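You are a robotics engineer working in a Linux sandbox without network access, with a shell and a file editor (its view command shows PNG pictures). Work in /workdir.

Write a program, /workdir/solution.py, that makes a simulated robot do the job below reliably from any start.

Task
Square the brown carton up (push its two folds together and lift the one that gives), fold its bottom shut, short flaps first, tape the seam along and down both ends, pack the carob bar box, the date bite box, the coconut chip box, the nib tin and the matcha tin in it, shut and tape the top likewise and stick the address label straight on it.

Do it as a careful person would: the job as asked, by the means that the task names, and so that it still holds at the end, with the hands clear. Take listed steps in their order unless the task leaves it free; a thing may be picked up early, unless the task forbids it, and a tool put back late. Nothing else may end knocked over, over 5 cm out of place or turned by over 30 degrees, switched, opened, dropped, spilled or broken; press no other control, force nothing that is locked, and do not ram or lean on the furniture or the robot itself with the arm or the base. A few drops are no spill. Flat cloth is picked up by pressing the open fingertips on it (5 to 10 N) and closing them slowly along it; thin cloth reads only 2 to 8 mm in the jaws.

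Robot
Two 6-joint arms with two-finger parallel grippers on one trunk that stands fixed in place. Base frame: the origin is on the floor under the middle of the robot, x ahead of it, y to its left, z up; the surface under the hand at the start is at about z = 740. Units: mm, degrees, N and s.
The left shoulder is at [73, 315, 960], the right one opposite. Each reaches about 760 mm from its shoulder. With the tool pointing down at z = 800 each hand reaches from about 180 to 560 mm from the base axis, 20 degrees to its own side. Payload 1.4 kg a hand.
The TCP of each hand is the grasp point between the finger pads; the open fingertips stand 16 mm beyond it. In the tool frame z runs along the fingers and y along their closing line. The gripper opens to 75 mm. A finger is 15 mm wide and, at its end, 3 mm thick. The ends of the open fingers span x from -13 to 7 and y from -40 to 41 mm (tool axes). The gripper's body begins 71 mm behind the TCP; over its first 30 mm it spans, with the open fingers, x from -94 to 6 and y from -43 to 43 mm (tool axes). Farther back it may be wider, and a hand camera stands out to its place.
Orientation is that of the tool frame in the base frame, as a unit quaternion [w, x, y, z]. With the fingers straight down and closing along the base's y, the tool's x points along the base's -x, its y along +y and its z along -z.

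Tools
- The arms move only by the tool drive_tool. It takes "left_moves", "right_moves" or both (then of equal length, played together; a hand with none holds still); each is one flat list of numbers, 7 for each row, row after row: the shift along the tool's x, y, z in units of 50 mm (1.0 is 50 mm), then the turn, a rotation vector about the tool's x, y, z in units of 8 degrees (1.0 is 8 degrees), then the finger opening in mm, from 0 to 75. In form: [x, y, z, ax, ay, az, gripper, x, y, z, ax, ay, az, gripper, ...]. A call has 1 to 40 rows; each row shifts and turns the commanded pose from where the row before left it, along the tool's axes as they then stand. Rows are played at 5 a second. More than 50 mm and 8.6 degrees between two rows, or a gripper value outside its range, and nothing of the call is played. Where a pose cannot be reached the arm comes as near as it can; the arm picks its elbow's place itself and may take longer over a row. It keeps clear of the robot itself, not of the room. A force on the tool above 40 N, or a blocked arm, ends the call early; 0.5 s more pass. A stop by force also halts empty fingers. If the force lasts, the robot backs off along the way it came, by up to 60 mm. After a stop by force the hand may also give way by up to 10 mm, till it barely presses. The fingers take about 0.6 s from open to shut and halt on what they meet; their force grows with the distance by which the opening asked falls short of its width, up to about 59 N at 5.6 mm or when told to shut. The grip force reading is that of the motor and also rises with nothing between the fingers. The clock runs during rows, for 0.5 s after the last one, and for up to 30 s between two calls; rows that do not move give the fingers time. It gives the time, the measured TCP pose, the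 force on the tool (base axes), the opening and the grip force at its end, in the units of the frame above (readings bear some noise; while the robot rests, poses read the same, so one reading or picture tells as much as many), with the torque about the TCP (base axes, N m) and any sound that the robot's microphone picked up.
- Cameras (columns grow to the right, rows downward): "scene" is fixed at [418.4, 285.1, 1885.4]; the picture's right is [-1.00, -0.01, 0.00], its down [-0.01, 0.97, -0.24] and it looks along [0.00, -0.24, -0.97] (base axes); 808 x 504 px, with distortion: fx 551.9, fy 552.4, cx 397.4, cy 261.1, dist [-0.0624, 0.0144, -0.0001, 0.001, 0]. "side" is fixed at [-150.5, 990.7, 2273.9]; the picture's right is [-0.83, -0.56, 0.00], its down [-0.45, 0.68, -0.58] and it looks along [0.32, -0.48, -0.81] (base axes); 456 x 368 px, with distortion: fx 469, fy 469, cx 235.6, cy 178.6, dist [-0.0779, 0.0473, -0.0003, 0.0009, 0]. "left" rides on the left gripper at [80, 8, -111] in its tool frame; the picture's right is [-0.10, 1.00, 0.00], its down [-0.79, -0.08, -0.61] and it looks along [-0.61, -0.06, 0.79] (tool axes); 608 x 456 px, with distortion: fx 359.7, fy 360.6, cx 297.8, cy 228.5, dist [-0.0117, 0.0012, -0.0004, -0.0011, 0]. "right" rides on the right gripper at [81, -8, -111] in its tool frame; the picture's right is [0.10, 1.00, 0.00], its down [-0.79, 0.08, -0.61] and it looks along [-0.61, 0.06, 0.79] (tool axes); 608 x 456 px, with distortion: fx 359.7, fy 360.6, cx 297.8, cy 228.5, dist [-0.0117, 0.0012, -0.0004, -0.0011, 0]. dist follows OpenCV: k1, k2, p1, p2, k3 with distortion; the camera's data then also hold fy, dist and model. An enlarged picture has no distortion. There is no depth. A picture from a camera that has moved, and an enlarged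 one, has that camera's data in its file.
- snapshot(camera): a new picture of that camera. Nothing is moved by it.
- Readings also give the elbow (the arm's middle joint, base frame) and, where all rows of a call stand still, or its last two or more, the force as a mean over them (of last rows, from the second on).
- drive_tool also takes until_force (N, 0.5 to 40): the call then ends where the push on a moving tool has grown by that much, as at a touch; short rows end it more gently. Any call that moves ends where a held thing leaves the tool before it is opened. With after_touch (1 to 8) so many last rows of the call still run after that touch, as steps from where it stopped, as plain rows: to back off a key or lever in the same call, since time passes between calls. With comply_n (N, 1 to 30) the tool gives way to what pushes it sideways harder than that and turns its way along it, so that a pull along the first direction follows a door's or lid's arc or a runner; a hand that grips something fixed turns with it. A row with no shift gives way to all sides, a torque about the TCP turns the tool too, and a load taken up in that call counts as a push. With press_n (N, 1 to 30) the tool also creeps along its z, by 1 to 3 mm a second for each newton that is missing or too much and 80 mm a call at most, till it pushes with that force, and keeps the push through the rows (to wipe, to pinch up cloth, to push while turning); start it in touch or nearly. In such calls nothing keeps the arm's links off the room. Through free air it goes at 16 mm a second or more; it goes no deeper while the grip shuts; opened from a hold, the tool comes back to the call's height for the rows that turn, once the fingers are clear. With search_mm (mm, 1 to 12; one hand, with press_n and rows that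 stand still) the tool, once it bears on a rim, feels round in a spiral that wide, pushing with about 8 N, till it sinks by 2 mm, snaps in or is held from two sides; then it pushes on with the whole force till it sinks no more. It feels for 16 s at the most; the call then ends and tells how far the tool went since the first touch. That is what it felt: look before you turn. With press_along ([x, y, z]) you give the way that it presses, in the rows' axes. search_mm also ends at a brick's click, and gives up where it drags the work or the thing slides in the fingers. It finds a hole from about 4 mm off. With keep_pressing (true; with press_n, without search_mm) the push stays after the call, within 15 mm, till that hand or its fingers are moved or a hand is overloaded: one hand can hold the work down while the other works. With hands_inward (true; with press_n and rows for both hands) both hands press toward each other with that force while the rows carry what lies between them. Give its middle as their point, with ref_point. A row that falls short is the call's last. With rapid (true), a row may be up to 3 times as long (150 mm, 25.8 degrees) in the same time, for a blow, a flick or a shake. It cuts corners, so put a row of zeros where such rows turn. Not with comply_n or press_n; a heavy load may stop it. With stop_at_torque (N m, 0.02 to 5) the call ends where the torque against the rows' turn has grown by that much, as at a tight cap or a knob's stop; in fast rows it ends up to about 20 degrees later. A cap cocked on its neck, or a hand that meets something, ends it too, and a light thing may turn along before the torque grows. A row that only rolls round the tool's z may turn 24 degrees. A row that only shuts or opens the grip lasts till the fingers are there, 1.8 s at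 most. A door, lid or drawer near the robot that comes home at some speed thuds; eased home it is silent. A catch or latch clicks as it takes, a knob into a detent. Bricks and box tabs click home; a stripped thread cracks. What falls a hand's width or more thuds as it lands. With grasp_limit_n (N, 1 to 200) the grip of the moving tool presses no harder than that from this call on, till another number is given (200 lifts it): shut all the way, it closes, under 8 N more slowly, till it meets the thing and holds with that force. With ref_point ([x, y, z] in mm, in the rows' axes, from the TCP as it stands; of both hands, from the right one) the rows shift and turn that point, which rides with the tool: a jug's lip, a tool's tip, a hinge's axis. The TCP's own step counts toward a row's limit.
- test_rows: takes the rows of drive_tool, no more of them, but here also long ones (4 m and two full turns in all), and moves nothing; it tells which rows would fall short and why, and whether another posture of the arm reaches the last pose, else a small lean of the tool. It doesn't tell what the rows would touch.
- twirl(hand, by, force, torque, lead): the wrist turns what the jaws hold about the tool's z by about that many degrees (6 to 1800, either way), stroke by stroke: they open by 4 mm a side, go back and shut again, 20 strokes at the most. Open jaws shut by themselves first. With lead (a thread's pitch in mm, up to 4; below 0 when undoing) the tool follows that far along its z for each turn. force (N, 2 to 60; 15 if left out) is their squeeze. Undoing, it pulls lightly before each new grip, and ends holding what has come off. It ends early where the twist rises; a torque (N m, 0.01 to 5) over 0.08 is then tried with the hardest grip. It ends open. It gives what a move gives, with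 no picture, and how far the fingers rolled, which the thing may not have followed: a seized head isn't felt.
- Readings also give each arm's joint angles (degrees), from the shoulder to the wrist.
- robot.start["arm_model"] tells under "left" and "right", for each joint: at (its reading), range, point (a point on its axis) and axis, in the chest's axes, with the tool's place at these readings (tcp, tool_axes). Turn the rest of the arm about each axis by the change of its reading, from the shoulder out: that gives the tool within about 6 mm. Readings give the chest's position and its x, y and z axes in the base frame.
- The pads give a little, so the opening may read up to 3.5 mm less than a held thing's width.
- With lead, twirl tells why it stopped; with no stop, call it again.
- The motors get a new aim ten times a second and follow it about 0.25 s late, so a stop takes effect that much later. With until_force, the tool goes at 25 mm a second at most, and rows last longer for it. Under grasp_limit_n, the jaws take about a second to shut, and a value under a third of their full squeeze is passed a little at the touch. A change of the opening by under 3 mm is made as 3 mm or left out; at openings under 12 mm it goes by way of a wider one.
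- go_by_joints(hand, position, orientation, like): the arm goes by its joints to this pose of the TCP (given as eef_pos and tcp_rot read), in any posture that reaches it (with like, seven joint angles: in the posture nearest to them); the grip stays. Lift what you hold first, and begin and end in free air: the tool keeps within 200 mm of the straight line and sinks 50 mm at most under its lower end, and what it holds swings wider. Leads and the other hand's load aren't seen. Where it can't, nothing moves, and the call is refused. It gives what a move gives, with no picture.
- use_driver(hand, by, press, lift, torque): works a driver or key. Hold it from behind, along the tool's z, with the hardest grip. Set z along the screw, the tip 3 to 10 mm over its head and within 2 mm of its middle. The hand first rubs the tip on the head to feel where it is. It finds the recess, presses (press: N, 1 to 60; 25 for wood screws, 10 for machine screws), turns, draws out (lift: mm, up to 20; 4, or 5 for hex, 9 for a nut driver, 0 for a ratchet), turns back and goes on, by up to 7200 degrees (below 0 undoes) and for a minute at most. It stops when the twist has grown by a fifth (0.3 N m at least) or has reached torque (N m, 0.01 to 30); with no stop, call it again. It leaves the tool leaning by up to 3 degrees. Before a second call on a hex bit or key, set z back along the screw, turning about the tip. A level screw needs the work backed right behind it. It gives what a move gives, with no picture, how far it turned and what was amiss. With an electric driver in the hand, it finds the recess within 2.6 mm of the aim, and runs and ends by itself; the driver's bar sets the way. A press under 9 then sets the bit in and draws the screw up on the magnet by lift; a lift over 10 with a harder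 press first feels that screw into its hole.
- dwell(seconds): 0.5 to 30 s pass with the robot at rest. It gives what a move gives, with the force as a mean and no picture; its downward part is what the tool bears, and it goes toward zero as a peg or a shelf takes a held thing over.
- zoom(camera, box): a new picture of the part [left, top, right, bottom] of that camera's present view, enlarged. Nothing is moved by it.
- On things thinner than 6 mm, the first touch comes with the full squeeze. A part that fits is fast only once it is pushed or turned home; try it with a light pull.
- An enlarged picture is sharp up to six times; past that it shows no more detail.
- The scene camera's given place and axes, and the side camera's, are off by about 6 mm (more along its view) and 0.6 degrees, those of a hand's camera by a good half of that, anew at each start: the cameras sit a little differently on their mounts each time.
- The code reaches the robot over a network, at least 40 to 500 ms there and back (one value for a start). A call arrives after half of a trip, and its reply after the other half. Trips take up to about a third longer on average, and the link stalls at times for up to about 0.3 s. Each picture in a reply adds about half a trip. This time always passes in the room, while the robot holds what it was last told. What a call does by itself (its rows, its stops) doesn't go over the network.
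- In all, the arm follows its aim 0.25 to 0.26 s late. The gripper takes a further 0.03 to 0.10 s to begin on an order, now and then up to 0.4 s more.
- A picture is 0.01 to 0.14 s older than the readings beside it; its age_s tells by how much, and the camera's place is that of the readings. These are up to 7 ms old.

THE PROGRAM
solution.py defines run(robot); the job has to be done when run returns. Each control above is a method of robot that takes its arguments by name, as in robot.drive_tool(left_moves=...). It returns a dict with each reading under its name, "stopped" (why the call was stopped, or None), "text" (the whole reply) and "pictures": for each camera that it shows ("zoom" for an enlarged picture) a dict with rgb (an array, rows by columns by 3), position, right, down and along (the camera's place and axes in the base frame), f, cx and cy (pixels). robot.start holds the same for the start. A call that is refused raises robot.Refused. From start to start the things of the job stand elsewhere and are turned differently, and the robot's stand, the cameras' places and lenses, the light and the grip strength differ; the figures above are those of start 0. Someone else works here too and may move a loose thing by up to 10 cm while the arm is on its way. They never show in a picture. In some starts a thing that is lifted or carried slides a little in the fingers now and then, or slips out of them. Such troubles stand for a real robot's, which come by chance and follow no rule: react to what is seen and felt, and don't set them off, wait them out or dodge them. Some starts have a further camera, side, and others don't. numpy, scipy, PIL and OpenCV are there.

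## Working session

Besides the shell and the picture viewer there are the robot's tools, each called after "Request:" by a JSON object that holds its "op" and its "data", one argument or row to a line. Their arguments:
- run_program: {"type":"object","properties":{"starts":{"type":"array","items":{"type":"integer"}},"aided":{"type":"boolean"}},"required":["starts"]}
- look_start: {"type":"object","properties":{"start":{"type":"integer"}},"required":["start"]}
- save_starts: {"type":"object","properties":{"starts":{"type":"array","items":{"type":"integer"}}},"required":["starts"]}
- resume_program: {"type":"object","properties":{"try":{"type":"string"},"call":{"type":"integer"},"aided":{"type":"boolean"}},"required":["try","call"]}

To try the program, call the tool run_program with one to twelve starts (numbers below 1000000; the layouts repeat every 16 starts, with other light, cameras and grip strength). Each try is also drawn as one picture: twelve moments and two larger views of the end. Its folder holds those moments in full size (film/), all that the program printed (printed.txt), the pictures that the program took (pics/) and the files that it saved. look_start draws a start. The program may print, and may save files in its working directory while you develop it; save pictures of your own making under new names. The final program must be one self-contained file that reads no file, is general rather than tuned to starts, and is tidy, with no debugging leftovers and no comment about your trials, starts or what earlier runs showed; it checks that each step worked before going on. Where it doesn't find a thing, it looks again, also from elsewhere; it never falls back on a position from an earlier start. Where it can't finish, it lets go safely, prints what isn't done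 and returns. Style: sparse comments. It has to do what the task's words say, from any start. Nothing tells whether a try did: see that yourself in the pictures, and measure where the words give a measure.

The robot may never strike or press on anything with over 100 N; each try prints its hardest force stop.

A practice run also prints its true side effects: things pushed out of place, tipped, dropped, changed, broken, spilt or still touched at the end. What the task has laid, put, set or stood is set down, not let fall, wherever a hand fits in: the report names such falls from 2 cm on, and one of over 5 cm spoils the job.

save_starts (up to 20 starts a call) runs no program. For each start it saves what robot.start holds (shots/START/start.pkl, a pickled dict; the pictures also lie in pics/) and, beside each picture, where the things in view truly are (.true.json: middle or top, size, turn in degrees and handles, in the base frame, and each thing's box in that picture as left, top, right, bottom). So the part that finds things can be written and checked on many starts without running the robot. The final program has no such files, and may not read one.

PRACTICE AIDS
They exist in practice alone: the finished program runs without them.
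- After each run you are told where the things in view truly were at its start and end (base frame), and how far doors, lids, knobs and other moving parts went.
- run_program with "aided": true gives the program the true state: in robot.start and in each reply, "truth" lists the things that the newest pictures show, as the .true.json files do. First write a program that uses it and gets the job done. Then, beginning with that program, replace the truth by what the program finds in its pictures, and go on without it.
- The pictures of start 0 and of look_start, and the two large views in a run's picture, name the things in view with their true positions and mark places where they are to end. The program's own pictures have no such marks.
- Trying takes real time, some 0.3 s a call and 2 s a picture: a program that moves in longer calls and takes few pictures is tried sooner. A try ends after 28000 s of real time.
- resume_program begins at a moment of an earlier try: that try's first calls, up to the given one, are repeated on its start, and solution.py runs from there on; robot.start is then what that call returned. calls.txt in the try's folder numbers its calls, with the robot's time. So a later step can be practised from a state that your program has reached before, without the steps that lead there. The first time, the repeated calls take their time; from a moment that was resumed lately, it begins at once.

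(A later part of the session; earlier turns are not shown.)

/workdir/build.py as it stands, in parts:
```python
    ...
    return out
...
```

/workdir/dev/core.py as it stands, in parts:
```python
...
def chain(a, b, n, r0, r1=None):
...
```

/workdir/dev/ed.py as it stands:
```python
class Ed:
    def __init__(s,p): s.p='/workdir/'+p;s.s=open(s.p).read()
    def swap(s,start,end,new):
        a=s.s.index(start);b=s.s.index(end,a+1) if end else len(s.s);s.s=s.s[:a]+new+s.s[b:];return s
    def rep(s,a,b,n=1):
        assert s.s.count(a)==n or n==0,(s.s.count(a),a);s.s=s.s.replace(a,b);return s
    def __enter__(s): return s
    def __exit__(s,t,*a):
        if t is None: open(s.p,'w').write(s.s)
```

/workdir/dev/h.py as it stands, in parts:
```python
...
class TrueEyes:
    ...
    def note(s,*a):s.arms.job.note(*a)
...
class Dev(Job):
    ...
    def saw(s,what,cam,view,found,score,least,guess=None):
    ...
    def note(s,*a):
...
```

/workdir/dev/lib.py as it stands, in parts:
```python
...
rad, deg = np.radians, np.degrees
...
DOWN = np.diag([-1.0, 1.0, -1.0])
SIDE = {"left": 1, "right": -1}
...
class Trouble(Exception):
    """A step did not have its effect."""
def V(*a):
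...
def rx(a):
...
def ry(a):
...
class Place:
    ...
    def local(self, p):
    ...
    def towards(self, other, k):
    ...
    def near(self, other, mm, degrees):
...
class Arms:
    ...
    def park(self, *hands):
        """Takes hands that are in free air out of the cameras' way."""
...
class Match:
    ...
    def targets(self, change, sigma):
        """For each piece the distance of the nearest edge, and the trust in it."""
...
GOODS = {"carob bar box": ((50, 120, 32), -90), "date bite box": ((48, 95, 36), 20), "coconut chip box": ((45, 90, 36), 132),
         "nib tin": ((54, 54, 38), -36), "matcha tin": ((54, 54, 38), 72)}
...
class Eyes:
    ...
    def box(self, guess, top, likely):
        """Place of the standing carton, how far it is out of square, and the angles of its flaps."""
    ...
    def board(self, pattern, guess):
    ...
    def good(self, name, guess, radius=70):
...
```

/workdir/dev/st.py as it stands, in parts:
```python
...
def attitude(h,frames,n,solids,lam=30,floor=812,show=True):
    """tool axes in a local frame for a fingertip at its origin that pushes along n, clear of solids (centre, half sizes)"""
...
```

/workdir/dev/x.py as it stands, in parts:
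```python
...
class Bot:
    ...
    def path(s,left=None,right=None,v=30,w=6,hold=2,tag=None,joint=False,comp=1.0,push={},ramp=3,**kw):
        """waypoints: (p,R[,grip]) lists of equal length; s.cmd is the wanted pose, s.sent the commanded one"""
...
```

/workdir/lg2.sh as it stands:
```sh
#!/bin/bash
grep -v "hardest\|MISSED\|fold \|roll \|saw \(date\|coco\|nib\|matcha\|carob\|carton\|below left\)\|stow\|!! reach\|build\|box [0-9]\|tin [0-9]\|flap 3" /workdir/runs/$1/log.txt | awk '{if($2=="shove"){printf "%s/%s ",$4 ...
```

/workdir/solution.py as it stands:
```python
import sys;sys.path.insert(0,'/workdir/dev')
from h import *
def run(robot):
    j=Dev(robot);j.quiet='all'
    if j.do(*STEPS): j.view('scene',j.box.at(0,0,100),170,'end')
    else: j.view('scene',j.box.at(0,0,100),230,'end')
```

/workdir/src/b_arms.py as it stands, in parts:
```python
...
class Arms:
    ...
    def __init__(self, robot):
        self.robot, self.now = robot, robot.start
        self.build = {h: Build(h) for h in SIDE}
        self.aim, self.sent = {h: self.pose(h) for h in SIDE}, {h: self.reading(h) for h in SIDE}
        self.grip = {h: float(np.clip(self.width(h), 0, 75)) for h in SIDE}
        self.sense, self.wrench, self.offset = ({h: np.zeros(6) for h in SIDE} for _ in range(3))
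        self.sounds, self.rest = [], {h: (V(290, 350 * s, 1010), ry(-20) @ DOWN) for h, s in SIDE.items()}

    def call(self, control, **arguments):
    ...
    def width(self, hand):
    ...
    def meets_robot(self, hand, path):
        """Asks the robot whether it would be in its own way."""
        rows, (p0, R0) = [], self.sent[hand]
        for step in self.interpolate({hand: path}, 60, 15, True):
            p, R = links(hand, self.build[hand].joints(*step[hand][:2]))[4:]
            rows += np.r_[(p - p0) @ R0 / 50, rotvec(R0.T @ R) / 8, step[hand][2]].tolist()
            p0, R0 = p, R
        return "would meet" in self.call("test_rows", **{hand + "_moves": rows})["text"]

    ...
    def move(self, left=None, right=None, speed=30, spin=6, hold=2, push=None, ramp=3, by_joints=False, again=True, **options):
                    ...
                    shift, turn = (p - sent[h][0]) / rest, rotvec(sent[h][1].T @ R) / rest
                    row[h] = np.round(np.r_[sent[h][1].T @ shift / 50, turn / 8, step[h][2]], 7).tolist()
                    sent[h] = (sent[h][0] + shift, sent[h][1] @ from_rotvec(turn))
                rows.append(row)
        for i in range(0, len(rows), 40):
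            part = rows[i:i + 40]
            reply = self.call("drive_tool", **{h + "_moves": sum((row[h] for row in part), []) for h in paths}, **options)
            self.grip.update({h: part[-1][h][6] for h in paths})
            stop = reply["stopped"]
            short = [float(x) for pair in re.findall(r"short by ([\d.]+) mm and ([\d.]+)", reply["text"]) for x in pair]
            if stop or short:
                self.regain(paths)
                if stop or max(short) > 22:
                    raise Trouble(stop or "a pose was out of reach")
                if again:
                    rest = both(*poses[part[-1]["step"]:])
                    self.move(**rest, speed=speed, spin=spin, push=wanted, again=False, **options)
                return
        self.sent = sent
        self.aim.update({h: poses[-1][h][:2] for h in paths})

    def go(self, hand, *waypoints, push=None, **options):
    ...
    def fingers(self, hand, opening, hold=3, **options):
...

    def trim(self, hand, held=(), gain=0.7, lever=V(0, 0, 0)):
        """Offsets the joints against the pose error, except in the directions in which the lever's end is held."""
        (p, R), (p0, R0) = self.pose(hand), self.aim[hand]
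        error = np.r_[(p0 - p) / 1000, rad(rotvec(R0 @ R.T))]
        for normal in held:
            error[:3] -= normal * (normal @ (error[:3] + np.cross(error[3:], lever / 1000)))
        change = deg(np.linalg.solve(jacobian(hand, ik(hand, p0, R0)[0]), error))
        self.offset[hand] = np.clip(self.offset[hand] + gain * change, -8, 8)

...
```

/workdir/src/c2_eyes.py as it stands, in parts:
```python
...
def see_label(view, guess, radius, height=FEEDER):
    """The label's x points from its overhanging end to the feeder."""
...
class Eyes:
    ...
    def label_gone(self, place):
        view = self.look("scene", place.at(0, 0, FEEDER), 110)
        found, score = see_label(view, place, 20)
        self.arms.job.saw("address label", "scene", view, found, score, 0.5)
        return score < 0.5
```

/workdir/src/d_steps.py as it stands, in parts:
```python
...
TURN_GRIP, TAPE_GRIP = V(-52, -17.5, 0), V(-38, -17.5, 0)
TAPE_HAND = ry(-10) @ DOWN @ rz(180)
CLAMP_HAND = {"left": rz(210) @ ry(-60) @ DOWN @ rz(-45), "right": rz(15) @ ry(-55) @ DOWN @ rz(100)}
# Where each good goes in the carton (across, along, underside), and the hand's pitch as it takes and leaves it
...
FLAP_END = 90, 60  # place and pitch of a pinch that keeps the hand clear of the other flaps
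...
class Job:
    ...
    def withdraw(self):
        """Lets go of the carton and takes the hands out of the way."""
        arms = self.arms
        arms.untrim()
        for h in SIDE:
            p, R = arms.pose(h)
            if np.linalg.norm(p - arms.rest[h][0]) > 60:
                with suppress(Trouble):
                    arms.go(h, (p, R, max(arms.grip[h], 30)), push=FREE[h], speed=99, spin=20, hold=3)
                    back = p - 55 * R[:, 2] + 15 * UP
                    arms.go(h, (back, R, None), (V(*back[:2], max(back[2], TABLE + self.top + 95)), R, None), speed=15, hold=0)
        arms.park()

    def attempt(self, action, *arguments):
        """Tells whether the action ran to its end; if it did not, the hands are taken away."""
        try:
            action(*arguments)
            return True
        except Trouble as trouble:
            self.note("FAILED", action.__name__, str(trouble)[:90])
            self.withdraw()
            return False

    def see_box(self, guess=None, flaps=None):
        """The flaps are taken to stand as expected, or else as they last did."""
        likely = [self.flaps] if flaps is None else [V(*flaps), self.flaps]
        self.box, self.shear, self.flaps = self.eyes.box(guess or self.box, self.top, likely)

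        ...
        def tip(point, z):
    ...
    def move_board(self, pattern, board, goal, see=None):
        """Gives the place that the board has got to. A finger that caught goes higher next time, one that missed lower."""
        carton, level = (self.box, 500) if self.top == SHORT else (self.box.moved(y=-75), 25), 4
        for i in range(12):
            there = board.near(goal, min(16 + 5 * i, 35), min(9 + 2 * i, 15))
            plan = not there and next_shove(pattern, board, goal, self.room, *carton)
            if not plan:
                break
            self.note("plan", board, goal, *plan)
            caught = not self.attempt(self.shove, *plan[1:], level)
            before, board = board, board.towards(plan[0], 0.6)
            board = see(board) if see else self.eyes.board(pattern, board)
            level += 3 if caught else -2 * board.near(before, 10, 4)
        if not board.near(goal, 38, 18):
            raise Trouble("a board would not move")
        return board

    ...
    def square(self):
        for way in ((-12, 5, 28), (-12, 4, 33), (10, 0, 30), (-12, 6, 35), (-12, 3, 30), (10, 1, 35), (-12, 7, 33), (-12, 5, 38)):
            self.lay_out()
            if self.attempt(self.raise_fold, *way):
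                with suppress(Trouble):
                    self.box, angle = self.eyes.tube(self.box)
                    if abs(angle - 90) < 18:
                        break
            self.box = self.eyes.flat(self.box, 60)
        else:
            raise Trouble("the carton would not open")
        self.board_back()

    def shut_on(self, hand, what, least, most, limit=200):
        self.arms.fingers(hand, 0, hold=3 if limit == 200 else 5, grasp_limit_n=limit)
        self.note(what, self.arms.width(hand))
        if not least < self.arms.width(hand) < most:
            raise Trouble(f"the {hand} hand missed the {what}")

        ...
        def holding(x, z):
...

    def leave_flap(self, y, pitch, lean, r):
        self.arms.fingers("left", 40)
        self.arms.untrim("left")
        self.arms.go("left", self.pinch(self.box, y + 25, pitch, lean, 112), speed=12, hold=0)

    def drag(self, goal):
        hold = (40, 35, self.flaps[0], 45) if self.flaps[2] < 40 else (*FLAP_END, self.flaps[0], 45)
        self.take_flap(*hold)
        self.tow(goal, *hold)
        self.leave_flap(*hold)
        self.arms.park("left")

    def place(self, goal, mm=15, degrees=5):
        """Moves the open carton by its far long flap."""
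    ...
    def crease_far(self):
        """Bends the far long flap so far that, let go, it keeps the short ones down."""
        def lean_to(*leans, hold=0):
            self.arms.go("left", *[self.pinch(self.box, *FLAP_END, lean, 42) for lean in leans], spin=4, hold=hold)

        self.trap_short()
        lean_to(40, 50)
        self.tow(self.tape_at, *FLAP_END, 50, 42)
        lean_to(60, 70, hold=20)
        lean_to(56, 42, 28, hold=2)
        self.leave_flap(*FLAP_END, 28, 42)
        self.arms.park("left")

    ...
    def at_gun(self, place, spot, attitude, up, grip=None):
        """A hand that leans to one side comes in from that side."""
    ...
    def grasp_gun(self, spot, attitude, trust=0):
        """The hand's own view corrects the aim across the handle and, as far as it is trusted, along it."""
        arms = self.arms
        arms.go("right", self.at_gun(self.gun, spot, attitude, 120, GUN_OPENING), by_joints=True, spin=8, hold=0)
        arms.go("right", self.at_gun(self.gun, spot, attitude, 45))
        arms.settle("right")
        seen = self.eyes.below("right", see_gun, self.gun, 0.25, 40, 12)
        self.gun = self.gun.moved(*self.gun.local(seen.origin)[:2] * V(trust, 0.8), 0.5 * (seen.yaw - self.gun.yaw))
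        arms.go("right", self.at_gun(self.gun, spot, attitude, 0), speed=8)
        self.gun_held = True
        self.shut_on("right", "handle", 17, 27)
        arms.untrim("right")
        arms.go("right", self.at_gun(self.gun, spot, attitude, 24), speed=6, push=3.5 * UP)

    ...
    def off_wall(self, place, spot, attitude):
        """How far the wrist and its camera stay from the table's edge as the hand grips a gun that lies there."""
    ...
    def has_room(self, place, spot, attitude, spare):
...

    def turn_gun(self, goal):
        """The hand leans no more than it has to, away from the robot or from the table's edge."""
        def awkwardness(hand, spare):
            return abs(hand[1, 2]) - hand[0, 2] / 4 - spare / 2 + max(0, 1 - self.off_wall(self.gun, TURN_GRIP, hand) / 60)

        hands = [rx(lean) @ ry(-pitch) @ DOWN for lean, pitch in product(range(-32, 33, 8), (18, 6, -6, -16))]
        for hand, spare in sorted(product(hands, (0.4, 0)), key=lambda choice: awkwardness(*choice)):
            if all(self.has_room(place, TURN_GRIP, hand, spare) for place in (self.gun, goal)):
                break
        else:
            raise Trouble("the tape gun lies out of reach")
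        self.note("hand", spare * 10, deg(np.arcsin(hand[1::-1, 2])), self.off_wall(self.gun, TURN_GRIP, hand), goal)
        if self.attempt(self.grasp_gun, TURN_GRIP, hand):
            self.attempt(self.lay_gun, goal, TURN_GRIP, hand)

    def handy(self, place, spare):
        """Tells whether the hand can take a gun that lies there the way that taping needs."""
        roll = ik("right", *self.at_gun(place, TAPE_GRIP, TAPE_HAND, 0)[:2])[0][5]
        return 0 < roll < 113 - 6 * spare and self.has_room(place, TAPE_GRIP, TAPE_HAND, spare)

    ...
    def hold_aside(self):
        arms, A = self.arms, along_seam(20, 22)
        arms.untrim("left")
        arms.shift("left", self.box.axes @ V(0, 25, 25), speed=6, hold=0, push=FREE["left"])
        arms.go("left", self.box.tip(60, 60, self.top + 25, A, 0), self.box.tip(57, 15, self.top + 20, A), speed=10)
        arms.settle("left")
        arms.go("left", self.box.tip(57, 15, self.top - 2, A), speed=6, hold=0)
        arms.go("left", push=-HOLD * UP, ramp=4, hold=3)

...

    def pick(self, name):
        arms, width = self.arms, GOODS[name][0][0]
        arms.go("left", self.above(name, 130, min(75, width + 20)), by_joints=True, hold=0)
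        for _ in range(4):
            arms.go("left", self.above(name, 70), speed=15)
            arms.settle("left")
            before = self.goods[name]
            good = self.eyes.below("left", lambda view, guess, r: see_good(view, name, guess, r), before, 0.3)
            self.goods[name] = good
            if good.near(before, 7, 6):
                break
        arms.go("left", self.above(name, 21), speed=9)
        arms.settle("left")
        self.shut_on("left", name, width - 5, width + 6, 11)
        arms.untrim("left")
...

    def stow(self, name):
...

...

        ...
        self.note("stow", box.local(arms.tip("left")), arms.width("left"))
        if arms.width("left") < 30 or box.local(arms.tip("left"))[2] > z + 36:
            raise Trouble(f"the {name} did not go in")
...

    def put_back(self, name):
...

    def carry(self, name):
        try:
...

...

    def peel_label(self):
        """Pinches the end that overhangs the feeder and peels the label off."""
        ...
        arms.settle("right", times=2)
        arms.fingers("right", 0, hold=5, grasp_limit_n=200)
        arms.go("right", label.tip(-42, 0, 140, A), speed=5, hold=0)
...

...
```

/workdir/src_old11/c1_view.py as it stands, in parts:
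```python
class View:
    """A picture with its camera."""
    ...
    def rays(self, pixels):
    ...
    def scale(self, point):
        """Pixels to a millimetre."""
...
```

```bash
cd /workdir && python - <<'E'
import sys;sys.path.insert(0,'dev')
from ed import Ed
with Ed('src/b_arms.py') as e:
    e.rep('''        self.sounds, self.rest = [], {h: (V(290, 350 * s, 1010), ry(-20) @ DOWN) for h, s in SIDE.items()}
''','''        self.rest = {h: (V(290, 350 * s, 1010), ry(-20) @ DOWN) for h, s in SIDE.items()}
        self.sounds, self.holding = [], set()
''')
    e.rep('''        """Asks the robot whether it would be in its own way."""
        rows, (p0, R0) = [], self.sent[hand]
''','''        """Asks the robot whether it would be in its own way, with the fingers set as the path has them."""
        if self.grip[hand] != path[-1][2]:
            self.fingers(hand, path[-1][2])
        rows, (p0, R0) = [], self.sent[hand]
''')
    e.rep('''            stop = reply["stopped"]
            short =''','''            self.holding -= {h for h in paths if self.grip[h]}
            stop = reply["stopped"] or ""
            short =''')
    e.rep('''                if stop or max(short) > 22:
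''','''                harmless = "held thing left" in stop and not any(f"({h} hand)" in stop for h in self.holding)
                if (stop and not harmless) or max(short, default=0) > 22:
''')
    e.rep('''    def trim(self, hand''','''    def grasp(self, hand, limit=200, hold=3):
        self.fingers(hand, 0, hold, grasp_limit_n=limit)
        self.holding.add(hand)

    def trim(self, hand''')
with Ed('src/d_steps.py') as e:
    e.rep("self.arms.fingers(hand, 0, hold=3 if limit == 200 else 5, grasp_limit_n=limit)","self.arms.grasp(hand, limit, hold=3 if limit == 200 else 5)")
    e.rep('''arms.fingers("right", 0, hold=5, grasp_limit_n=200)''','''arms.grasp("right", hold=5)''')
    e.rep('''                    arms.go(h, (p, R, max(arms.grip[h], 30)), push''','''                    opening = np.clip(arms.grip[h] or arms.width(h) + 20, 30, 75)
                    arms.go(h, (p, R, opening), push''')
    e.rep('''self.shut_on("right", "handle", 17, 27)''','''self.shut_on("right", "handle", 17, 27 + 15 * abs(attitude[1, 2]))''')
    e.swap('    def turn_gun(','    def handy(','''    def turn_gun(self, goal):
        """The hand leans and grips off centre no more than it has to, to keep clear of the robot and of the table's edge."""
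        def awkwardness(spot, hand, spare):
            cramp = max(0, 1 - self.off_wall(self.gun, spot, hand) / 48)
            return abs(hand[1, 2]) - hand[0, 2] / 4 + (TURN_GRIP - spot)[1] / 150 - spare / 3 + cramp

        hands = [rx(lean) @ ry(-pitch) @ DOWN for lean, pitch in product(range(-32, 25, 8), (18, 6, -6, -16))]
        grips = product((TURN_GRIP, TURN_GRIP - V(0, 7, 0)), hands, (0.4, 0))
        for spot, hand, spare in sorted(grips, key=lambda grip: awkwardness(*grip)):
            if all(self.has_room(place, spot, hand, spare) for place in (self.gun, goal)):
                self.note("hand", spare * 10, deg(np.arcsin(hand[1::-1, 2])), spot[1], self.off_wall(self.gun, spot, hand), goal)
                if self.attempt(self.grasp_gun, spot, hand):
                    self.attempt(self.lay_gun, goal, spot, hand)
                return
        raise Trouble("the tape gun lies out of reach")

''')
    e.rep('''self.box.tip(60, 60, self.top + 25, A, 0), self.box.tip(57, 15, self.top + 20, A), speed=10)''','''self.box.tip(60, 60, self.top + 25, A), self.box.tip(57, 15, self.top + 20, A, 0), speed=10)''')
    e.rep('''        for i in range(12):
            there = board.near(goal, min(16 + 5 * i, 35), min(9 + 2 * i, 15))''','''        for i in range(18):
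            there = board.near(goal, min(16 + 5 * i, 35), min(9 + 2 * i, 15 + i / 2))''')
    e.rep("if not board.near(goal, 38, 18):","if not board.near(goal, 43, 24):")
    e.rep('''        for way in ((-12, 5, 28), (-12, 4, 33), (10, 0, 30), (-12, 6, 35), (-12, 3, 30), (10, 1, 35), (-12, 7, 33), (-12, 5, 38)):
''','''        for way in SQUEEZES:
''')
    e.rep('''CLAMP_HAND = {''','''# Ways to push the folds together: the lifting finger's lean and height, and the force
SQUEEZES = ((-12, 5, 28), (-12, 4, 33), (10, 0, 30), (-12, 3, 30), (-12, 6, 35),
            (10, 1, 27), (-12, 3, 29), (-12, 7, 33), (10, 1, 35), (-12, 5, 38))
CLAMP_HAND = {''')
E
grep -n "fingers(.*, 0" src/d_steps.py; python build.py <<'E'
def run(robot):
    j=Dev(robot);j.quiet='all';a=j.arms
    print(j.gun,a.grip)
    for op in (70,50,30):
        a.fingers('right',op);a.grip['right']=50
        for dy in (0,7):
            print(op,dy,[a.meets_robot('right',[j.at_gun(j.gun,TURN_GRIP-V(0,dy,0),ry(-p)@DOWN,u,50) for u in(120,45,0)]) for p in(18,6,-6,-16)])
        a.grip['right']=op
    j.do('take_gun','tape_seam')
E
```

```text
(no output)
```

Request:
{"op": "resume_program", "data": {
  "try": "173_start107",
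  "call": 450,
  "aided": true
}}

```text
start 107: the program ran to its end; ended at 1250 s after 150 calls; force stops 0; side effects: goods board was pushed out of place; picture: runs/174_start107/film.png
truly, at the start (base frame, mm): brown carton middle [265.0, -236.0, 742.0], turned -156.0 degrees; carob bar box middle [357.0, 47.0, 764.0], turned -134.0 degrees; brown carton inside top [247.0, -195.0, 818.0], turned -156.0 degrees; date bite box middle [414.0, -9.0, 766.0], turned -134.0 degrees; coconut chip box middle [468.0, -62.0, 766.0], turned -134.0 degrees; nib tin middle [551.0, -80.0, 767.0], turned -134.0 degrees; matcha tin middle [488.0, -144.0, 767.0], turned -134.0 degrees; address label middle [206.0, -633.0, 815.0], turned -132.0 degrees; brown carton left top flap middle [331.0, -300.0, 748.0], turned to 0.0 degrees (shut 90.0, open 0.0); brown carton front top flap middle [301.0, -317.0, 742.0], turned to 0.0 degrees (shut 90.0, open 0.0); brown carton left wall middle [297.0, -222.0, 748.0], turned to 2.0 degrees (shut 90.0, open 0.0); brown carton back top flap middle [164.0, -378.0, 751.0], turned to 0.0 degrees (shut 90.0, open 0.0); brown carton back wall middle [128.0, -297.0, 751.0], turned to 178.0 degrees (shut 90.0, open 0.0); brown carton left bottom flap middle [263.0, -144.0, 748.0], turned to 0.0 degrees (shut 90.0, open 0.0); brown carton front bottom flap middle [229.0, -155.0, 742.0], turned to 0.0 degrees (shut 90.0, open 0.0); brown carton back bottom flap middle [92.0, -215.0, 751.0], turned to 0.0 degrees (shut 90.0, open 0.0)
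truly, at the end (base frame, mm): brown carton middle [376.0, -130.0, 866.0], turned -37.0 degrees; carob bar box middle [311.0, 186.0, 764.0], turned -100.0 degrees; brown carton inside top [421.0, -69.0, 911.0], turned -37.0 degrees; date bite box middle [389.0, 172.0, 766.0], turned -100.0 degrees; coconut chip box middle [463.0, 160.0, 766.0], turned -100.0 degrees; nib tin middle [541.0, 191.0, 767.0], turned -100.0 degrees; matcha tin middle [522.0, 105.0, 767.0], turned -98.0 degrees; address label middle [206.0, -633.0, 815.0], turned -132.0 degrees; red tape gun middle [5.0, -518.0, 777.0], turned -9.0 degrees; tape gun board middle [-2.0, -499.0, 744.0], turned -134.0 degrees; label feeder middle [225.0, -650.0, 777.0], turned -132.0 degrees; snack board middle [418.0, 168.0, 744.0], turned -100.0 degrees; carton leaflet middle [492.0, -499.0, 873.0], turned -137.0 degrees; brown carton left wall middle [332.0, -2.0, 866.0], turned to 89.5 degrees (shut 90.0, open 0.0); brown carton left bottom flap middle [363.0, -25.0, 913.0], turned to 90.0 degrees (shut 90.0, open 0.0); brown carton front bottom flap middle [398.0, -100.0, 917.0], turned to 90.3 degrees (shut 90.0, open 0.0)
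truly, parts that move: brown carton left top flap turns from 90 (shut) to 0 (open) degrees: 0 at the start, -0.1 to 3 on the way, 1.3 at the end; brown carton front top flap turns from 90 (shut) to 0 (open) degrees: 0 at the start, -1.4 to 5.5 on the way, 0.5 at the end; brown carton left wall turns from 90 (shut) to 0 (open) degrees: 2 at the start, 2 to 135 on the way, 89.5 at the end; brown carton back top flap turns from 90 (shut) to 0 (open) degrees: 0 at the start, -0.5 to 2.1 on the way, 0.6 at the end; brown carton back wall turns from 90 (shut) to 0 (open) degrees: 178 at the start, 45 to 178 on the way, 90.5 at the end; brown carton left bottom flap turns from 90 (shut) to 0 (open) degrees: 0 at the start, 0 to 100.7 on the way, 90 at the end; brown carton front bottom flap turns from 90 (shut) to 0 (open) degrees: 0 at the start, -11.1 to 90.3 on the way, 90.3 at the end; brown carton back bottom flap turns from 90 (shut) to 0 (open) degrees: 0 at the start, -30 to 90.3 on the way, 90.3 at the end
resumed at 474 err 0.9
-4,-507,-34 {'left': 0.0, 'right': 70.0}
70 0 [True, True, True, True]
70 7 [True, True, True, False]
50 0 [True, True, False, False]
50 7 [True, True, False, False]
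30 0 [True, False, False, False]
30 7 [False, False, False, False]
```

```bash
cd /workdir; ./lg2.sh 174_start107; for r in 173_start117 173_start126 173_start127 173_start72; do echo "-- $r"; grep -B4 -A7 "FAILED carry" runs/$r/log.txt | cut -c1-120; done; grep -h -B2 "held thing" runs/1[2-6]*/log.txt | grep -v FAILED | cut -c1-80 | tail -40
```

```text
#508 saw tape gun hand -4,-507,-34 0.79 err 4,1,-1
#513 hand 4 0,-16 -18 137 -7,-523,-10
#517 saw below right -4,-506,-34 0.71 err 0,1,0
#519 handle 23
#535 saw tape gun hand 5,-524,-10 0.87 err 3,0,-1
#542 saw tape gun hand 9,-528,-10 0.80 err 7,-4,-1
#549 saw below right 1,-524,-10 0.78 err -8,4,0
#551 handle 22
== take_gun done #553 t1085
#561 shut -1,57,-4
#624 saw tape gun hand 7,-523,-10 0.84 err 3,0,-1
== tape_seam done #624 t1250
-- 173_start117
#397 saw nib tin scene 429,325,94 0.82 err -5,-4,-89
#401 saw below left 428,325,94 0.76 err -1,0,0
#404 nib tin 53
#406 STOP stopped in row 8 (left hand): the held thing left the tool; the commanded pose is now the measured one
#407 FAILED carry stopped in row 8 (left hand): the held thing left the tool; the commanded pose is now the 
#413 saw carton scene 389,-7,14 1 1,2,1,2 0.90 err -1,1,1 true - b1 f1 l1 r-1
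#414 saw nib tin scene 439,322,93 0.82 err -4,-3,-90
#418 saw below left 438,322,93 0.76 err -1,0,0
#421 nib tin 53
#429 stow 32,-56,56 53
#434 saw matcha tin scene 435,237,80 0.80 err -4,-2,77
#438 saw below left 435,238,81 0.78 err 0,1,0
-- 173_start126
#503 saw carob bar box scene 288,126,-11 0.91 err 1,-2,0
#507 saw below left 285,127,-11 0.83 err -3,1,0
#510 carob bar box 49
#511 STOP stopped in row 7 (left hand): the held thing left the tool; the commanded pose is now the measured one
#512 FAILED carry stopped in row 7 (left hand): the held thing left the tool; the commanded pose is now the 
#518 saw carton scene 310,-111,15 2 1,0,2,0 0.91 err -1,1,-1 true l88 b0 f1 l1 r0
#519 saw carob bar box scene 286,127,-11 0.91 err 1,-1,-1
#523 saw below left 283,128,-11 0.83 err -3,1,0
#526 carob bar box 49
#528 !! reach left -13 315,-133,971 60,61,15,91,86,-15
#534 stow 34,-30,27 49
#535 !! reach left -10 315,-133,961 60,62,15,90,86,-15
-- 173_start127
#446 carob bar box 49
#454 stow 33,-31,25 49
#459 saw date bite box scene 401,278,-5 0.74 err 2,-3,-1
#463 MISSED below left 373,313,-5 0.17 err -28,35,0
#463 FAILED carry it is not where it was
#469 saw carton scene 385,-12,13 -1 1,2,3,0 0.88 err -1,0,0 true l89 b1 f1 l1 r0
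#470 MISSED date bite box scene 356,267,-2 0.33 err 41,-4,0
#471 saw date bite box scene 317,268,-2 0.82 err 2,-3,0
#475 saw below left 316,268,-4 0.76 err -1,0,-1
#478 date bite box 47
#486 stow -32,-30,26 47
#491 saw coconut chip box scene 475,273,-5 0.76 err 2,-3,-1
--
#511 saw nib tin scene 550,311,91 0.80 err 1,-4,-85
#515 saw below left 549,311,91 0.74 err -1,0,0
#518 nib tin 52
#526 stow 36,-82,87 52
#530 FAILED carry the nib tin did not go in
#536 saw carton scene 384,-13,13 0 1,3,3,-2 0.89 err -1,-1,0 true l89 b1 f1 l-1 r0
#537 saw nib tin scene 545,311,91 0.79 err 2,-4,-85
#541 saw below left 544,311,91 0.73 err -1,0,0
#544 nib tin 52
#552 stow 31,-58,61 52
#557 saw matcha tin scene 543,222,81 0.75 err 1,-3,85
#561 saw below left 542,221,81 0.73 err -1,-1,0
-- 173_start72
#338 carob bar box 50
#346 stow 33,-30,26 50
#351 saw date bite box scene 409,268,6 0.80 err 0,-3,1
#355 MISSED below left 389,296,0 0.26 err -20,28,-5
#355 FAILED carry it is not where it was
#361 saw carton scene 391,-10,14 -1 4,0,0,3 0.91 err 2,-2,0 true l90 b1 f1 l1 r0
#362 saw date bite box scene 343,288,5 0.83 err 1,-4,0
#366 saw below left 341,289,6 0.75 err -2,1,1
#369 date bite box 48
#377 stow -33,-32,27 48
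#382 saw coconut chip box scene 483,274,5 0.72 err -1,-3,0
#386 saw below left 482,275,3 0.81 err -1,1,-1
#134 saw carton scene 371,-9,12 0 2,2,52,53 0.81 err -1,1,1 true l89 b2 f0 l50 r
#143 flap 2
#149 STOP stopped in row 6 (left hand): the held thing left the tool; the comman
--
#338 saw below left 353,348,180 0.80 err -1,-1,-1
#341 date bite box 47
#343 STOP stopped in row 8 (left hand): the held thing left the tool; the comman
--
#333 saw below left 227,249,3 0.84 err -5,-1,-1
#336 carob bar box 53
#337 STOP stopped in row 4 (left hand): the held thing left the tool; the comman
--
#498 saw below right 457,-478,36 0.78 err -2,-4,0
#500 handle 22
#502 STOP stopped in row 4 (right hand): the held thing left the tool; the comma
--
#209 saw carton scene 371,-11,12 0 2,1,52,51 0.89 err 0,1,1 true l90 b2 f0 l51 r
#218 flap 2
#224 STOP stopped in row 5 (left hand): the held thing left the tool; the comman
--
#350 saw below left 220,255,4 0.83 err -5,-1,0
#353 carob bar box 54
#354 STOP stopped in row 4 (left hand): the held thing left the tool; the comman
--
#229 saw carton scene 376,-12,13 -1 2,1,53,52 0.86 err -2,1,1 true l90 b2 f0 l51
#238 flap 2
#244 STOP stopped in row 6 (left hand): the held thing left the tool; the comman
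--
#619 saw below left 471,50,59 0.67 err -2,0,0
#622 matcha tin 53
#624 STOP stopped in row 8 (left hand): the held thing left the tool; the comman
--
#345 saw below left 213,236,2 0.77 err -4,5,-1
#348 carob bar box 55
#349 STOP stopped in row 4 (left hand): the held thing left the tool; the comman
--
#417 saw below right -38,-577,-18 0.79 err -4,1,0
#419 handle 22
#421 STOP stopped in row 4 (right hand): the held thing left the tool; the comma
```

```bash
cd /workdir && python - <<'E'
import sys;sys.path.insert(0,'dev')
from ed import Ed
with Ed('src/d_steps.py') as e:
    e.rep("    def pick(self, name):","    def pick(self, name, widths):")
    e.rep('''self.shut_on("left", name, width - 5, width + 6, 11)''','''self.shut_on("left", name, *widths, 11)''')
    e.swap("    def carry(self, name):","    def peel_label(",'''    def carry(self, name, widths):
        try:
            self.pick(name, widths)
            self.stow(name)
            self.arms.park("left")
        except Trouble:
            if "left" in self.arms.holding and widths[0] < self.arms.width("left") < widths[1]:
                self.put_back(name)
            raise

    def lies_inside(self, name):
        """Looks for a good where it was and, as it may have slipped out, on the way to the carton."""
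        try:
            self.goods[name] = self.eyes.good(name, self.goods[name])
        except Trouble:
            self.goods[name] = self.eyes.good(name, self.goods[name].towards(self.box, 0.7), 220)
        return np.all(np.abs(self.box.local(self.goods[name].origin)[:2]) < (75, 110))

    def pack(self):
        for name, ((width, _, height), _) in GOODS.items():
            for least in (width, width, height, height, height):  # it may have tipped on its side
                self.place(self.fold_at, 22, 7)
                if self.lies_inside(name) or self.attempt(self.carry, name, (least - 5, width + 6)):
                    break
                self.see_box()
            else:
                raise Trouble(f"the {name} could not be packed")
        self.see_box()

''')
    e.rep('''if arms.width("left") < 30 or box''','''if arms.width("left") < 26 or box''')
E
python build.py final && cp -r src src_old12 && wc solution.py && awk 'length>140' solution.py | wc -l; grep -n "#" solution.py; grep -n -i "start [0-9]\|trial\|debug\|note(\|pickle\|open(" solution.py; cat src/c1_view.py
```

```text
  2166  13806 108524 solution.py
0
19:STIFFNESS = np.array([78, 80, 80, 28, 11, 10.0])  # N m per radian
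405:        self.colour = np.dstack([(r + g + b) / 3, r - b, 2 * g - r - b])  # brightness, warmth, greenness
411:        self.clear = 1 - cv2.dilate(grey, np.ones((9, 9))).astype(np.float32)  # away from grey things
413:        self.open = np.ones_like(self.clear)  # not behind the robot
628:TALL, SHORT = 179.0, 106.0  # height of the shut end, bottom up and bottom down
630:# Width, length and height of the goods, and their hues
634:PLATFORM = block((-86, 163), (-440, 440), (808, 858))  # the arms stand on it
637:TRAY = Pattern([block((-150, 150), (-95, 95), [BOARD])], border=10, doubt=0.05)  # the board under the goods
813:    least = np.where(np.min(likely, 0) > V(180, 180, 45, 45), 42, -18)  # a short flap that has been folded stays so
1144:FOLD_AT = Place(388, -8, 13)  # both hands reach the short flaps here
1145:TAPE_AT = Place(445, -20, 60)  # here the gun passes the holding arm
1146:ASIDE = Place(325, -100, 13), Place(428, -90, 53)  # the same, where the goods had to make way
1147:ROLLER, ROLL = V(141.5, -50.5, 0), V(37, 8.5, 0)  # in the gun's frame
1151:# Ways to push the folds together: the lifting finger's lean and height, and the force
1155:# Where each good goes in the carton (across, along, underside), and the hand's pitch as it takes and leaves it
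1159:PAD = 7  # from a fingertip's middle to what it touches
1160:FLAP_END = 90, 60  # place and pitch of a pinch that keeps the hand clear of the other flaps
1161:FOLDED = 33  # a flap that has been folded springs back no farther
1162:HOLD = 21  # N with which the left hand keeps the carton down
1371:            lean = np.interp(point[0], [255, 305], [0, 22]) * np.sin(rad(slant))  # upright beside the platform
2045:            for least in (width, width, height, height, height):  # it may have tipped on its side


class View:
    """A picture with its camera."""

    def __init__(self, picture):
        self.rgb = picture["rgb"]
        self.size = V(*self.rgb.shape[1::-1])
        self.position, self.axes = V(*picture["position"]), V(picture["right"], picture["down"], picture["along"]).T
        self.given = self.position, self.axes
        self.focal, self.centre = V(picture["f"], picture.get("fy") or picture["f"]), V(picture["cx"], picture["cy"])
        self.dist = np.zeros(5) if picture.get("dist") is None else V(*picture["dist"])
        r, g, b = np.log(self.rgb.astype(np.float32) + 6).transpose(2, 0, 1)
        self.colour = np.dstack([(r + g + b) / 3, r - b, 2 * g - r - b])  # brightness, warmth, greenness
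        warmth, greenness = cv2.blur(self.colour[..., 1:], (3, 3)).transpose(2, 0, 1)
        brown = (warmth > 0.3) & (np.abs(greenness) < 0.35)
        self.wood = np.median(warmth[brown]) if brown.any() else 0.6
        self.brown = (warmth > 0.5 * self.wood) & (np.abs(greenness - 0.1) < 0.4)
        grey = cv2.morphologyEx((warmth < 0.5 * self.wood).astype(np.uint8), cv2.MORPH_OPEN, np.ones((13, 13)))
        self.clear = 1 - cv2.dilate(grey, np.ones((9, 9))).astype(np.float32)  # away from grey things
        self.near_brown = cv2.dilate(self.brown.astype(np.float32), np.ones((7, 7)))
        self.open = np.ones_like(self.clear)  # not behind the robot

    def project(self, points):
        d = (np.asarray(points, float) - self.position) @ self.axes
        x, y = np.moveaxis(d[..., :2] / np.maximum(d[..., 2:], 1), -1, 0)
        k1, k2, p1, p2, k3 = self.dist
        r = np.minimum(x * x + y * y, 2)
        g = 1 + r * (k1 + r * (k2 + r * k3))
        return self.centre + self.focal * np.stack([x * g + 2 * p1 * x * y + p2 * (r + 2 * x * x),
                                                    y * g + 2 * p2 * x * y + p1 * (r + 2 * y * y)], -1)

    def rays(self, pixels):
        n = (np.asarray(pixels, float) - self.centre) / self.focal
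        n = cv2.undistortPoints(n.reshape(-1, 1, 2), np.eye(3), self.dist).reshape(n.shape)
        return n @ self.axes[:, :2].T + self.axes[:, 2]

    def on_plane(self, pixels, z):
        d = self.rays(pixels)
        return self.position + d * ((z - self.position[2]) / np.minimum(d[..., 2:], -1e-3))

    def scale(self, point):
        """Pixels to a millimetre."""
        return self.focal[0] / np.maximum((point - self.position) @ self.axes[:, 2], 1)

    def inside(self, pixels, border=0):
        return np.all((pixels >= border) & (pixels <= self.size - 1 - border), -1)

    def sample(self, image, pixels):
        flat = pixels.reshape(len(pixels), -1, 2).astype(np.float32)
        values = cv2.remap(image, flat, None, cv2.INTER_LINEAR, borderMode=cv2.BORDER_REPLICATE)
        return values.reshape(pixels.shape[:-1] + image.shape[2:])

    def hide(self, corners):
        outline = np.clip(self.project(corners), -3000, 3000).astype(np.int32)
        cv2.fillConvexPoly(self.open, cv2.convexHull(outline), 0)

    def cover(self, chain, opening, own=False):
        """Marks what an arm hides; of its own arm a hand's camera sees only the gripper."""
        *points, p, R = chain
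        w = opening / 2
        solids = [[(x, s * y, z) for xs, ys, z in (((-9, 8), (w - 1, w + 5), 18), ((-94, 8), (w - 3, w + 30), -68)) for x in xs for y in ys]
                  for s in (1, -1)] + [[(x, y, z) for x in (-94, 10) for y in (-48, 48) for z in (-68, -95)]]
        for solid in solids:
            corners = p + V(*solid) @ R.T
            if own or self.scale(corners).max() < 5:
                self.hide(corners)
        for centre, radius in [] if own else spheres(chain):
            if self.scale(centre) < 5:
                u, v = np.clip(self.project(centre), -3000, 3000)
                cv2.circle(self.open, (int(u), int(v)), int(radius * self.scale(centre)), 0, -1)
        self.clear *= self.open

    def hue(self, angle, least, span):
        """How strongly each pixel has the colour that lies at this angle from warm towards green."""
        along, across = (self.colour[..., 1:] @ rz(angle)[:2, :2].astype(np.float32)).transpose(2, 0, 1)
        return np.clip((along - np.abs(across) - least) / span, 0, 1)

    def plan(self, image, centre, half, step):
        """The image as it lies on the level plane through centre; rows run along y, columns along x."""
        ticks = np.arange(-(half // step), half // step + 1) * step
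        pixels = self.project(centre + np.stack([*np.meshgrid(ticks, ticks), np.zeros((len(ticks),) * 2)], -1))
        blur = max(1, round(step * self.scale(centre)))
        return self.sample(cv2.blur(image, (blur | 1, blur | 1)), pixels), self.sample(self.open, pixels) * self.inside(pixels)


def spheres(chain):
    a, b, c, w, p, R = chain
    stations = (a, b, c, w, p + R @ V(-44, 0, -105))
    return [(point, 48) for line in zip(stations, stations[1:]) for point in np.linspace(*line, 8)] + [
        (p + R @ V(x, 0, -115), 22) for x in (20, 50, 80)]


def block(xs, ys, zs):
    return V(*[(x, y, z) for x in xs for y in ys for z in zs])


def drum(x, y, radius, zs):
    return V(*[(x + radius * np.cos(a), y + radius * np.sin(a), z) for a in rad(np.arange(0, 360, 15)) for z in zs])


class Pattern:
    """Convex solids that stand out in an image, less their holes, which do not; both within the outline count."""

    def __init__(self, solids, holes=(), border=6, doubt=0.3):
        self.solids, self.holes, self.border, self.doubt = solids, holes, border, doubt
        corners = np.vstack(solids)
        self.height, self.radius = corners[:, 2].max(), np.hypot(*corners[:, :2].T).max() + border

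    def stencil(self, view, place, step):
        centre, outlines = place.at(0, 0, self.height), []
        for solid in (*self.solids, *self.holes):
            ray = place.origin + solid @ place.axes.T - view.position
            outlines.append((view.position + ray * (centre[2] - view.position[2]) / ray[:, 2:] - centre)[:, :2] / step)
        n = int(min(max(np.abs(o).max() for o in outlines) + self.border / step + 2, 2 * self.radius / step))
        inner = np.zeros((2 * n + 1,) * 2, np.uint8)
        for i, outline in enumerate(outlines):
            hull = cv2.convexHull(np.round((outline + n) * 8).astype(np.int32))
            cv2.fillConvexPoly(inner, hull, 1 if i < len(self.solids) else 2, shift=3)
        near = cv2.distanceTransform((inner == 0).astype(np.uint8), cv2.DIST_L2, 3) <= self.border / step
        return (inner == 1).astype(np.float32), (near & (inner != 1)).astype(np.float32)

    def search(self, view, image, guess, radius, turns, step):
        """Best place within radius of the guess, and its contrast from 0 to 1."""
        values, known = view.plan(image, guess.at(0, 0, self.height), radius + 1.3 * self.radius, step)
        known = known.astype(np.float32)
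        n, k, best = len(known) // 2, int(radius // step), (-9, guess)
        window = (slice(n - k, n + k + 1),) * 2
        for turn in turns:
            means = []
            for zone, unseen in zip(self.stencil(view, guess.moved(yaw=turn), step), (0.45, 0.4)):
                total, seen = (cv2.filter2D(a, -1, zone / zone.sum(), borderType=cv2.BORDER_CONSTANT)[window]
                               for a in (values * known, known))
                means.append((total + self.doubt * unseen * (1 - seen)) / (seen + self.doubt * (1 - seen)))
            score = means[0] - means[1]
            row, column = np.unravel_index(np.argmax(score), score.shape)
            if score[row, column] > best[0]:
                best = score[row, column], Place(*guess.origin[:2] + step * V(column - k, row - k), guess.yaw + turn)
        return best[::-1]

    def find(self, view, image, guess, radius, degrees):
        for radius, degrees, step, pitch in ((radius, degrees, 2 if radius < 200 else 3, 200 / self.radius),
                                             (12, min(degrees, 7), 1, 70 / self.radius)):
            guess, score = self.search(view, image, guess, radius, grid((degrees, pitch))[:, 0], step)
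        return guess, score


def pieces(lines, length=25):
    """Cuts lines (start, end, width) into short pieces. A width above zero means a dark line, else an edge."""
    ends, widths = [], []
    for a, b, width in lines:
        points = np.linspace(a, b, max(1, round(np.linalg.norm(np.subtract(b, a)) / length)) + 1)
        ends += zip(points, points[1:])
        widths += [width] * (len(points) - 1)
    return np.array(ends), V(*widths)


class Match:
    """How strongly a picture shows each piece of a model, at each distance across it. Model maps numbers to pieces.

    Without a list of the pieces that are shown, the model lies flat, and grey things are taken to hide it.
    """

    def __init__(self, view, model, widths, numbers, reach, shown=None):
        ends = model(numbers)
        uv = view.project(ends)
        along = uv[:, 1] - uv[:, 0]
        length = np.linalg.norm(along, axis=1)
        self.normal = along[:, ::-1] * V(1, -1) / np.maximum(length, 1e-6)[:, None]
        self.middle, self.reach = uv.mean(1), reach
        self.slope = np.stack([np.sum((view.project(model(numbers + d)).mean(1) - self.middle) * self.normal, 1) / 0.1
                               for d in 0.1 * np.eye(len(numbers))], 1)
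        self.offsets = np.arange(-reach, reach + 1)
        grid = (uv[:, 0, None, None] + np.linspace(0.06, 0.94, 20)[:, None] * along[:, None, None]
                + self.offsets[:, None, None] * self.normal[:, None, None])
        profile = view.sample(view.colour, grid).mean(2)
        sharp, soft = (ndimage.gaussian_filter1d(profile, sigma, axis=1, order=1) for sigma in (0.8, 2.5))
        strength = np.maximum(np.linalg.norm(sharp * V(1, 2, 2), axis=2) - np.linalg.norm(soft * V(1, 2, 2), axis=2), 0)
        strength /= strength + 0.008
        for i in np.flatnonzero(widths):
            sigma = np.clip(0.45 * widths[i] * view.scale(ends[i, 0]), 1, 6)
            dark = np.maximum(ndimage.gaussian_filter1d(profile[i, :, 0], sigma, order=2, truncate=5) * sigma ** 2, 0)
            strength[i] = (dark / (dark + 0.015) if widths[i] < 5 else 3 * dark ** 2 / (dark ** 2 + 0.15 ** 2))
        mask, shown = (view.clear, True) if shown is None else (view.open, shown)
        self.seen = (view.sample(mask, grid) * view.inside(grid)).min(2) * ((length > 6) & shown)[:, None]
        self.strength = strength * self.seen * view.sample(view.near_brown, grid).mean(2)

    def at(self, changes, table):
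        index = np.clip(np.round(changes @ self.slope.T).astype(int) + self.reach, 0, 2 * self.reach)
        return table[np.arange(len(table)), index]

    def best(self, changes, blur):
        table = ndimage.gaussian_filter1d(ndimage.maximum_filter1d(self.strength, 2 * int(blur) + 1, axis=1), blur, axis=1)
        return changes[np.argmax(self.at(changes, table).sum(-1))]

    def targets(self, change, sigma):
        """For each piece the distance of the nearest edge, and the trust in it."""
        weight = self.strength ** 3 * np.exp(-0.5 * ((self.offsets - (self.slope @ change)[:, None]) / sigma) ** 2)
        total = weight.sum(1)
        return weight @ self.offsets / (total + 1e-9), total / (total + 0.25)

    def refine(self, spread, lead, sigmas):
        """Change of the numbers that fits best; spread is their uncertainty, lead what they have moved already."""
        change = np.zeros(len(spread))
        for sigma in sigmas:
            target, trust = self.targets(change, sigma)
            J = self.slope * trust[:, None] / 4
            change = np.linalg.solve(J.T @ self.slope + np.diag(spread ** -2.0), J.T @ target - lead / spread ** 2)
        return change

    def score(self):
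        near = slice(self.reach - 2, self.reach + 3)
        seen = self.seen[:, self.reach]
        return np.minimum(self.strength[:, near].max(1), 1) @ seen / max(seen.sum(), 12)


def grid(*axes):
    """All changes within the given (limit, step) pairs."""
    steps = [np.arange(-(limit // step), limit // step + 1) * step for limit, step in axes]
    return np.stack(np.meshgrid(*steps), -1).reshape(-1, len(axes))


def flat_lines():
    def height(y):
        return np.interp(y, [-40, 110], [12.6, 7.2])

    lines = [((-47, 110), (47, 110), 0), ((-51, -260), (51, -260), 0), ((-47, -40), (47, -40), 3)]
    for s in (1, -1):
        lines += [((47 * s, 107), (122 * s, 107), 0), ((51 * s, -257), (126 * s, -257), 0), ((51 * s, -40), (122 * s, -40), 6),
                  ((122 * s, -37), (122 * s, 107), 0), ((126 * s, -257), (126 * s, -43), 0),
                  ((47 * s, -37), (47 * s, 107), 3), ((50.7 * s, -257), (50.7 * s, -43), 3)]
    return pieces([(V(*a, height(a[1])), V(*b, height(b[1])), width) for a, b, width in lines])


FLAT_ENDS, FLAT_WIDTHS = flat_lines()
```

```bash
cd /workdir && python - <<'E'
import sys;sys.path.insert(0,'dev')
from ed import Ed
with Ed('src/d_steps.py') as e:
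    e.rep('''            step()
        except Trouble as trouble:
            print(''','''            step()
        except (Trouble, ValueError, cv2.error) as trouble:
            print(''')
E
python build.py final && rm -rf src_old12 && cp -r src src_old12 && cp solution.py final_175.py && python - <<'E'
import ast,re,builtins
src=open('/workdir/solution.py').read();t=ast.parse(src)
names=[n.name for n in ast.walk(t) if isinstance(n,(ast.FunctionDef,ast.ClassDef))]
for n in t.body:
    if isinstance(n,ast.Assign): names+=[x.id for x in ast.walk(n.targets[0]) if isinstance(x,ast.Name)]
    if isinstance(n,(ast.Import,ast.ImportFrom)): names+=[a.asname or a.name for a in n.names]
print('unused',[n for n in set(names) if len(re.findall(r'\b'+n+r'\b',src))<2 and n!='run'])
for f in ast.walk(t):
    if isinstance(f,ast.FunctionDef):
        st={x.id for x in ast.walk(f) if isinstance(x,ast.Name) and isinstance(x.ctx,ast.Store)}|{a.arg for a in f.args.args}
        ld={x.id for x in ast.walk(f) if isinstance(x,ast.Name) and isinstance(x.ctx,ast.Load)}
        u=st-ld-{'_','self'}
        if u: print(f.name,u)
allst={x.id for x in ast.walk(t) if isinstance(x,ast.Name) and isinstance(x.ctx,ast.Store)}|{a.arg for a in ast.walk(t) if isinstance(a,ast.arg)}|set(names)|set(dir(builtins))|{h.name for h in ast.walk(t) if isinstance(h,ast.ExceptHandler)}
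print('undefined',{x.id for x in ast.walk(t) if isinstance(x,ast.Name)}-allst)
at={x.attr for x in ast.walk(t) if isinstance(x,ast.Attribute) and isinstance(x.ctx,ast.Store)}-{x.attr for x in ast.walk(t) if isinstance(x,ast.Attribute) and isinstance(x.ctx,ast.Load)}
print('attrs',at)
E
```

```text
unused ['on_plane']
cover {'points'}
label_gone {'found'}
leave_flap {'r'}
undefined set()
attrs {'shear'}
```

```bash
cd /workdir && grep -n "\.rays\|on_plane" src/*.py; python - <<'E'
import sys;sys.path.insert(0,'dev')
from ed import Ed
with Ed('src/c1_view.py') as e:
    e.swap("    def rays(self","    def scale(self","")
    e.rep("        *points, p, R = chain\n","        p, R = chain[4:]\n")
with Ed('src/c2_eyes.py') as e:
    e.rep('''        found, score = see_label(view, place, 20)
        self.arms.job.saw("address label", "scene", view, found, score, 0.5)''','''        _, score = see_label(view, place, 20)
        self.arms.job.saw("address label", "scene", view, _, score, 0.5)''')
with Ed('src/d_steps.py') as e:
    e.rep("self.box, self.shear, self.flaps =","self.box, _, self.flaps =")
    e.rep("def leave_flap(self, y, pitch, lean, r):","def leave_flap(self, y, pitch, lean):")
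    e.rep("self.leave_flap(*hold)","self.leave_flap(*hold[:3])")
    e.rep("self.leave_flap(*FLAP_END, 28, 42)","self.leave_flap(*FLAP_END, 28)")
E
grep -n "leave_flap\|\.shear" src/*.py; python build.py final && rm -rf src_old12 && cp -r src src_old12 && cp solution.py final_175.py && python -c "import solution; print(solution.View.scale, solution.View.project)"; sed -n '/def project/,/def inside/p' solution.py; rm -rf __pycache__
```

```text
src/c1_view.py:38:    def on_plane(self, pixels, z):
src/c1_view.py:39:        d = self.rays(pixels)
src/d_steps.py:442:    def leave_flap(self, y, pitch, lean):
src/d_steps.py:451:        self.leave_flap(*hold[:3])
src/d_steps.py:541:        self.leave_flap(*FLAP_END, 28)
<function View.scale at 0x7fd9c670c680> <function View.project at 0x7fd9c670c5e0>
    def project(self, points):
        d = (np.asarray(points, float) - self.position) @ self.axes
        x, y = np.moveaxis(d[..., :2] / np.maximum(d[..., 2:], 1), -1, 0)
        k1, k2, p1, p2, k3 = self.dist
        r = np.minimum(x * x + y * y, 2)
        g = 1 + r * (k1 + r * (k2 + r * k3))
        return self.centre + self.focal * np.stack([x * g + 2 * p1 * x * y + p2 * (r + 2 * x * x),
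                                                    y * g + 2 * p2 * x * y + p1 * (r + 2 * y * y)], -1)

    def scale(self, point):
        """Pixels to a millimetre."""
        return self.focal[0] / np.maximum((point - self.position) @ self.axes[:, 2], 1)

    def inside(self, pixels, border=0):
```

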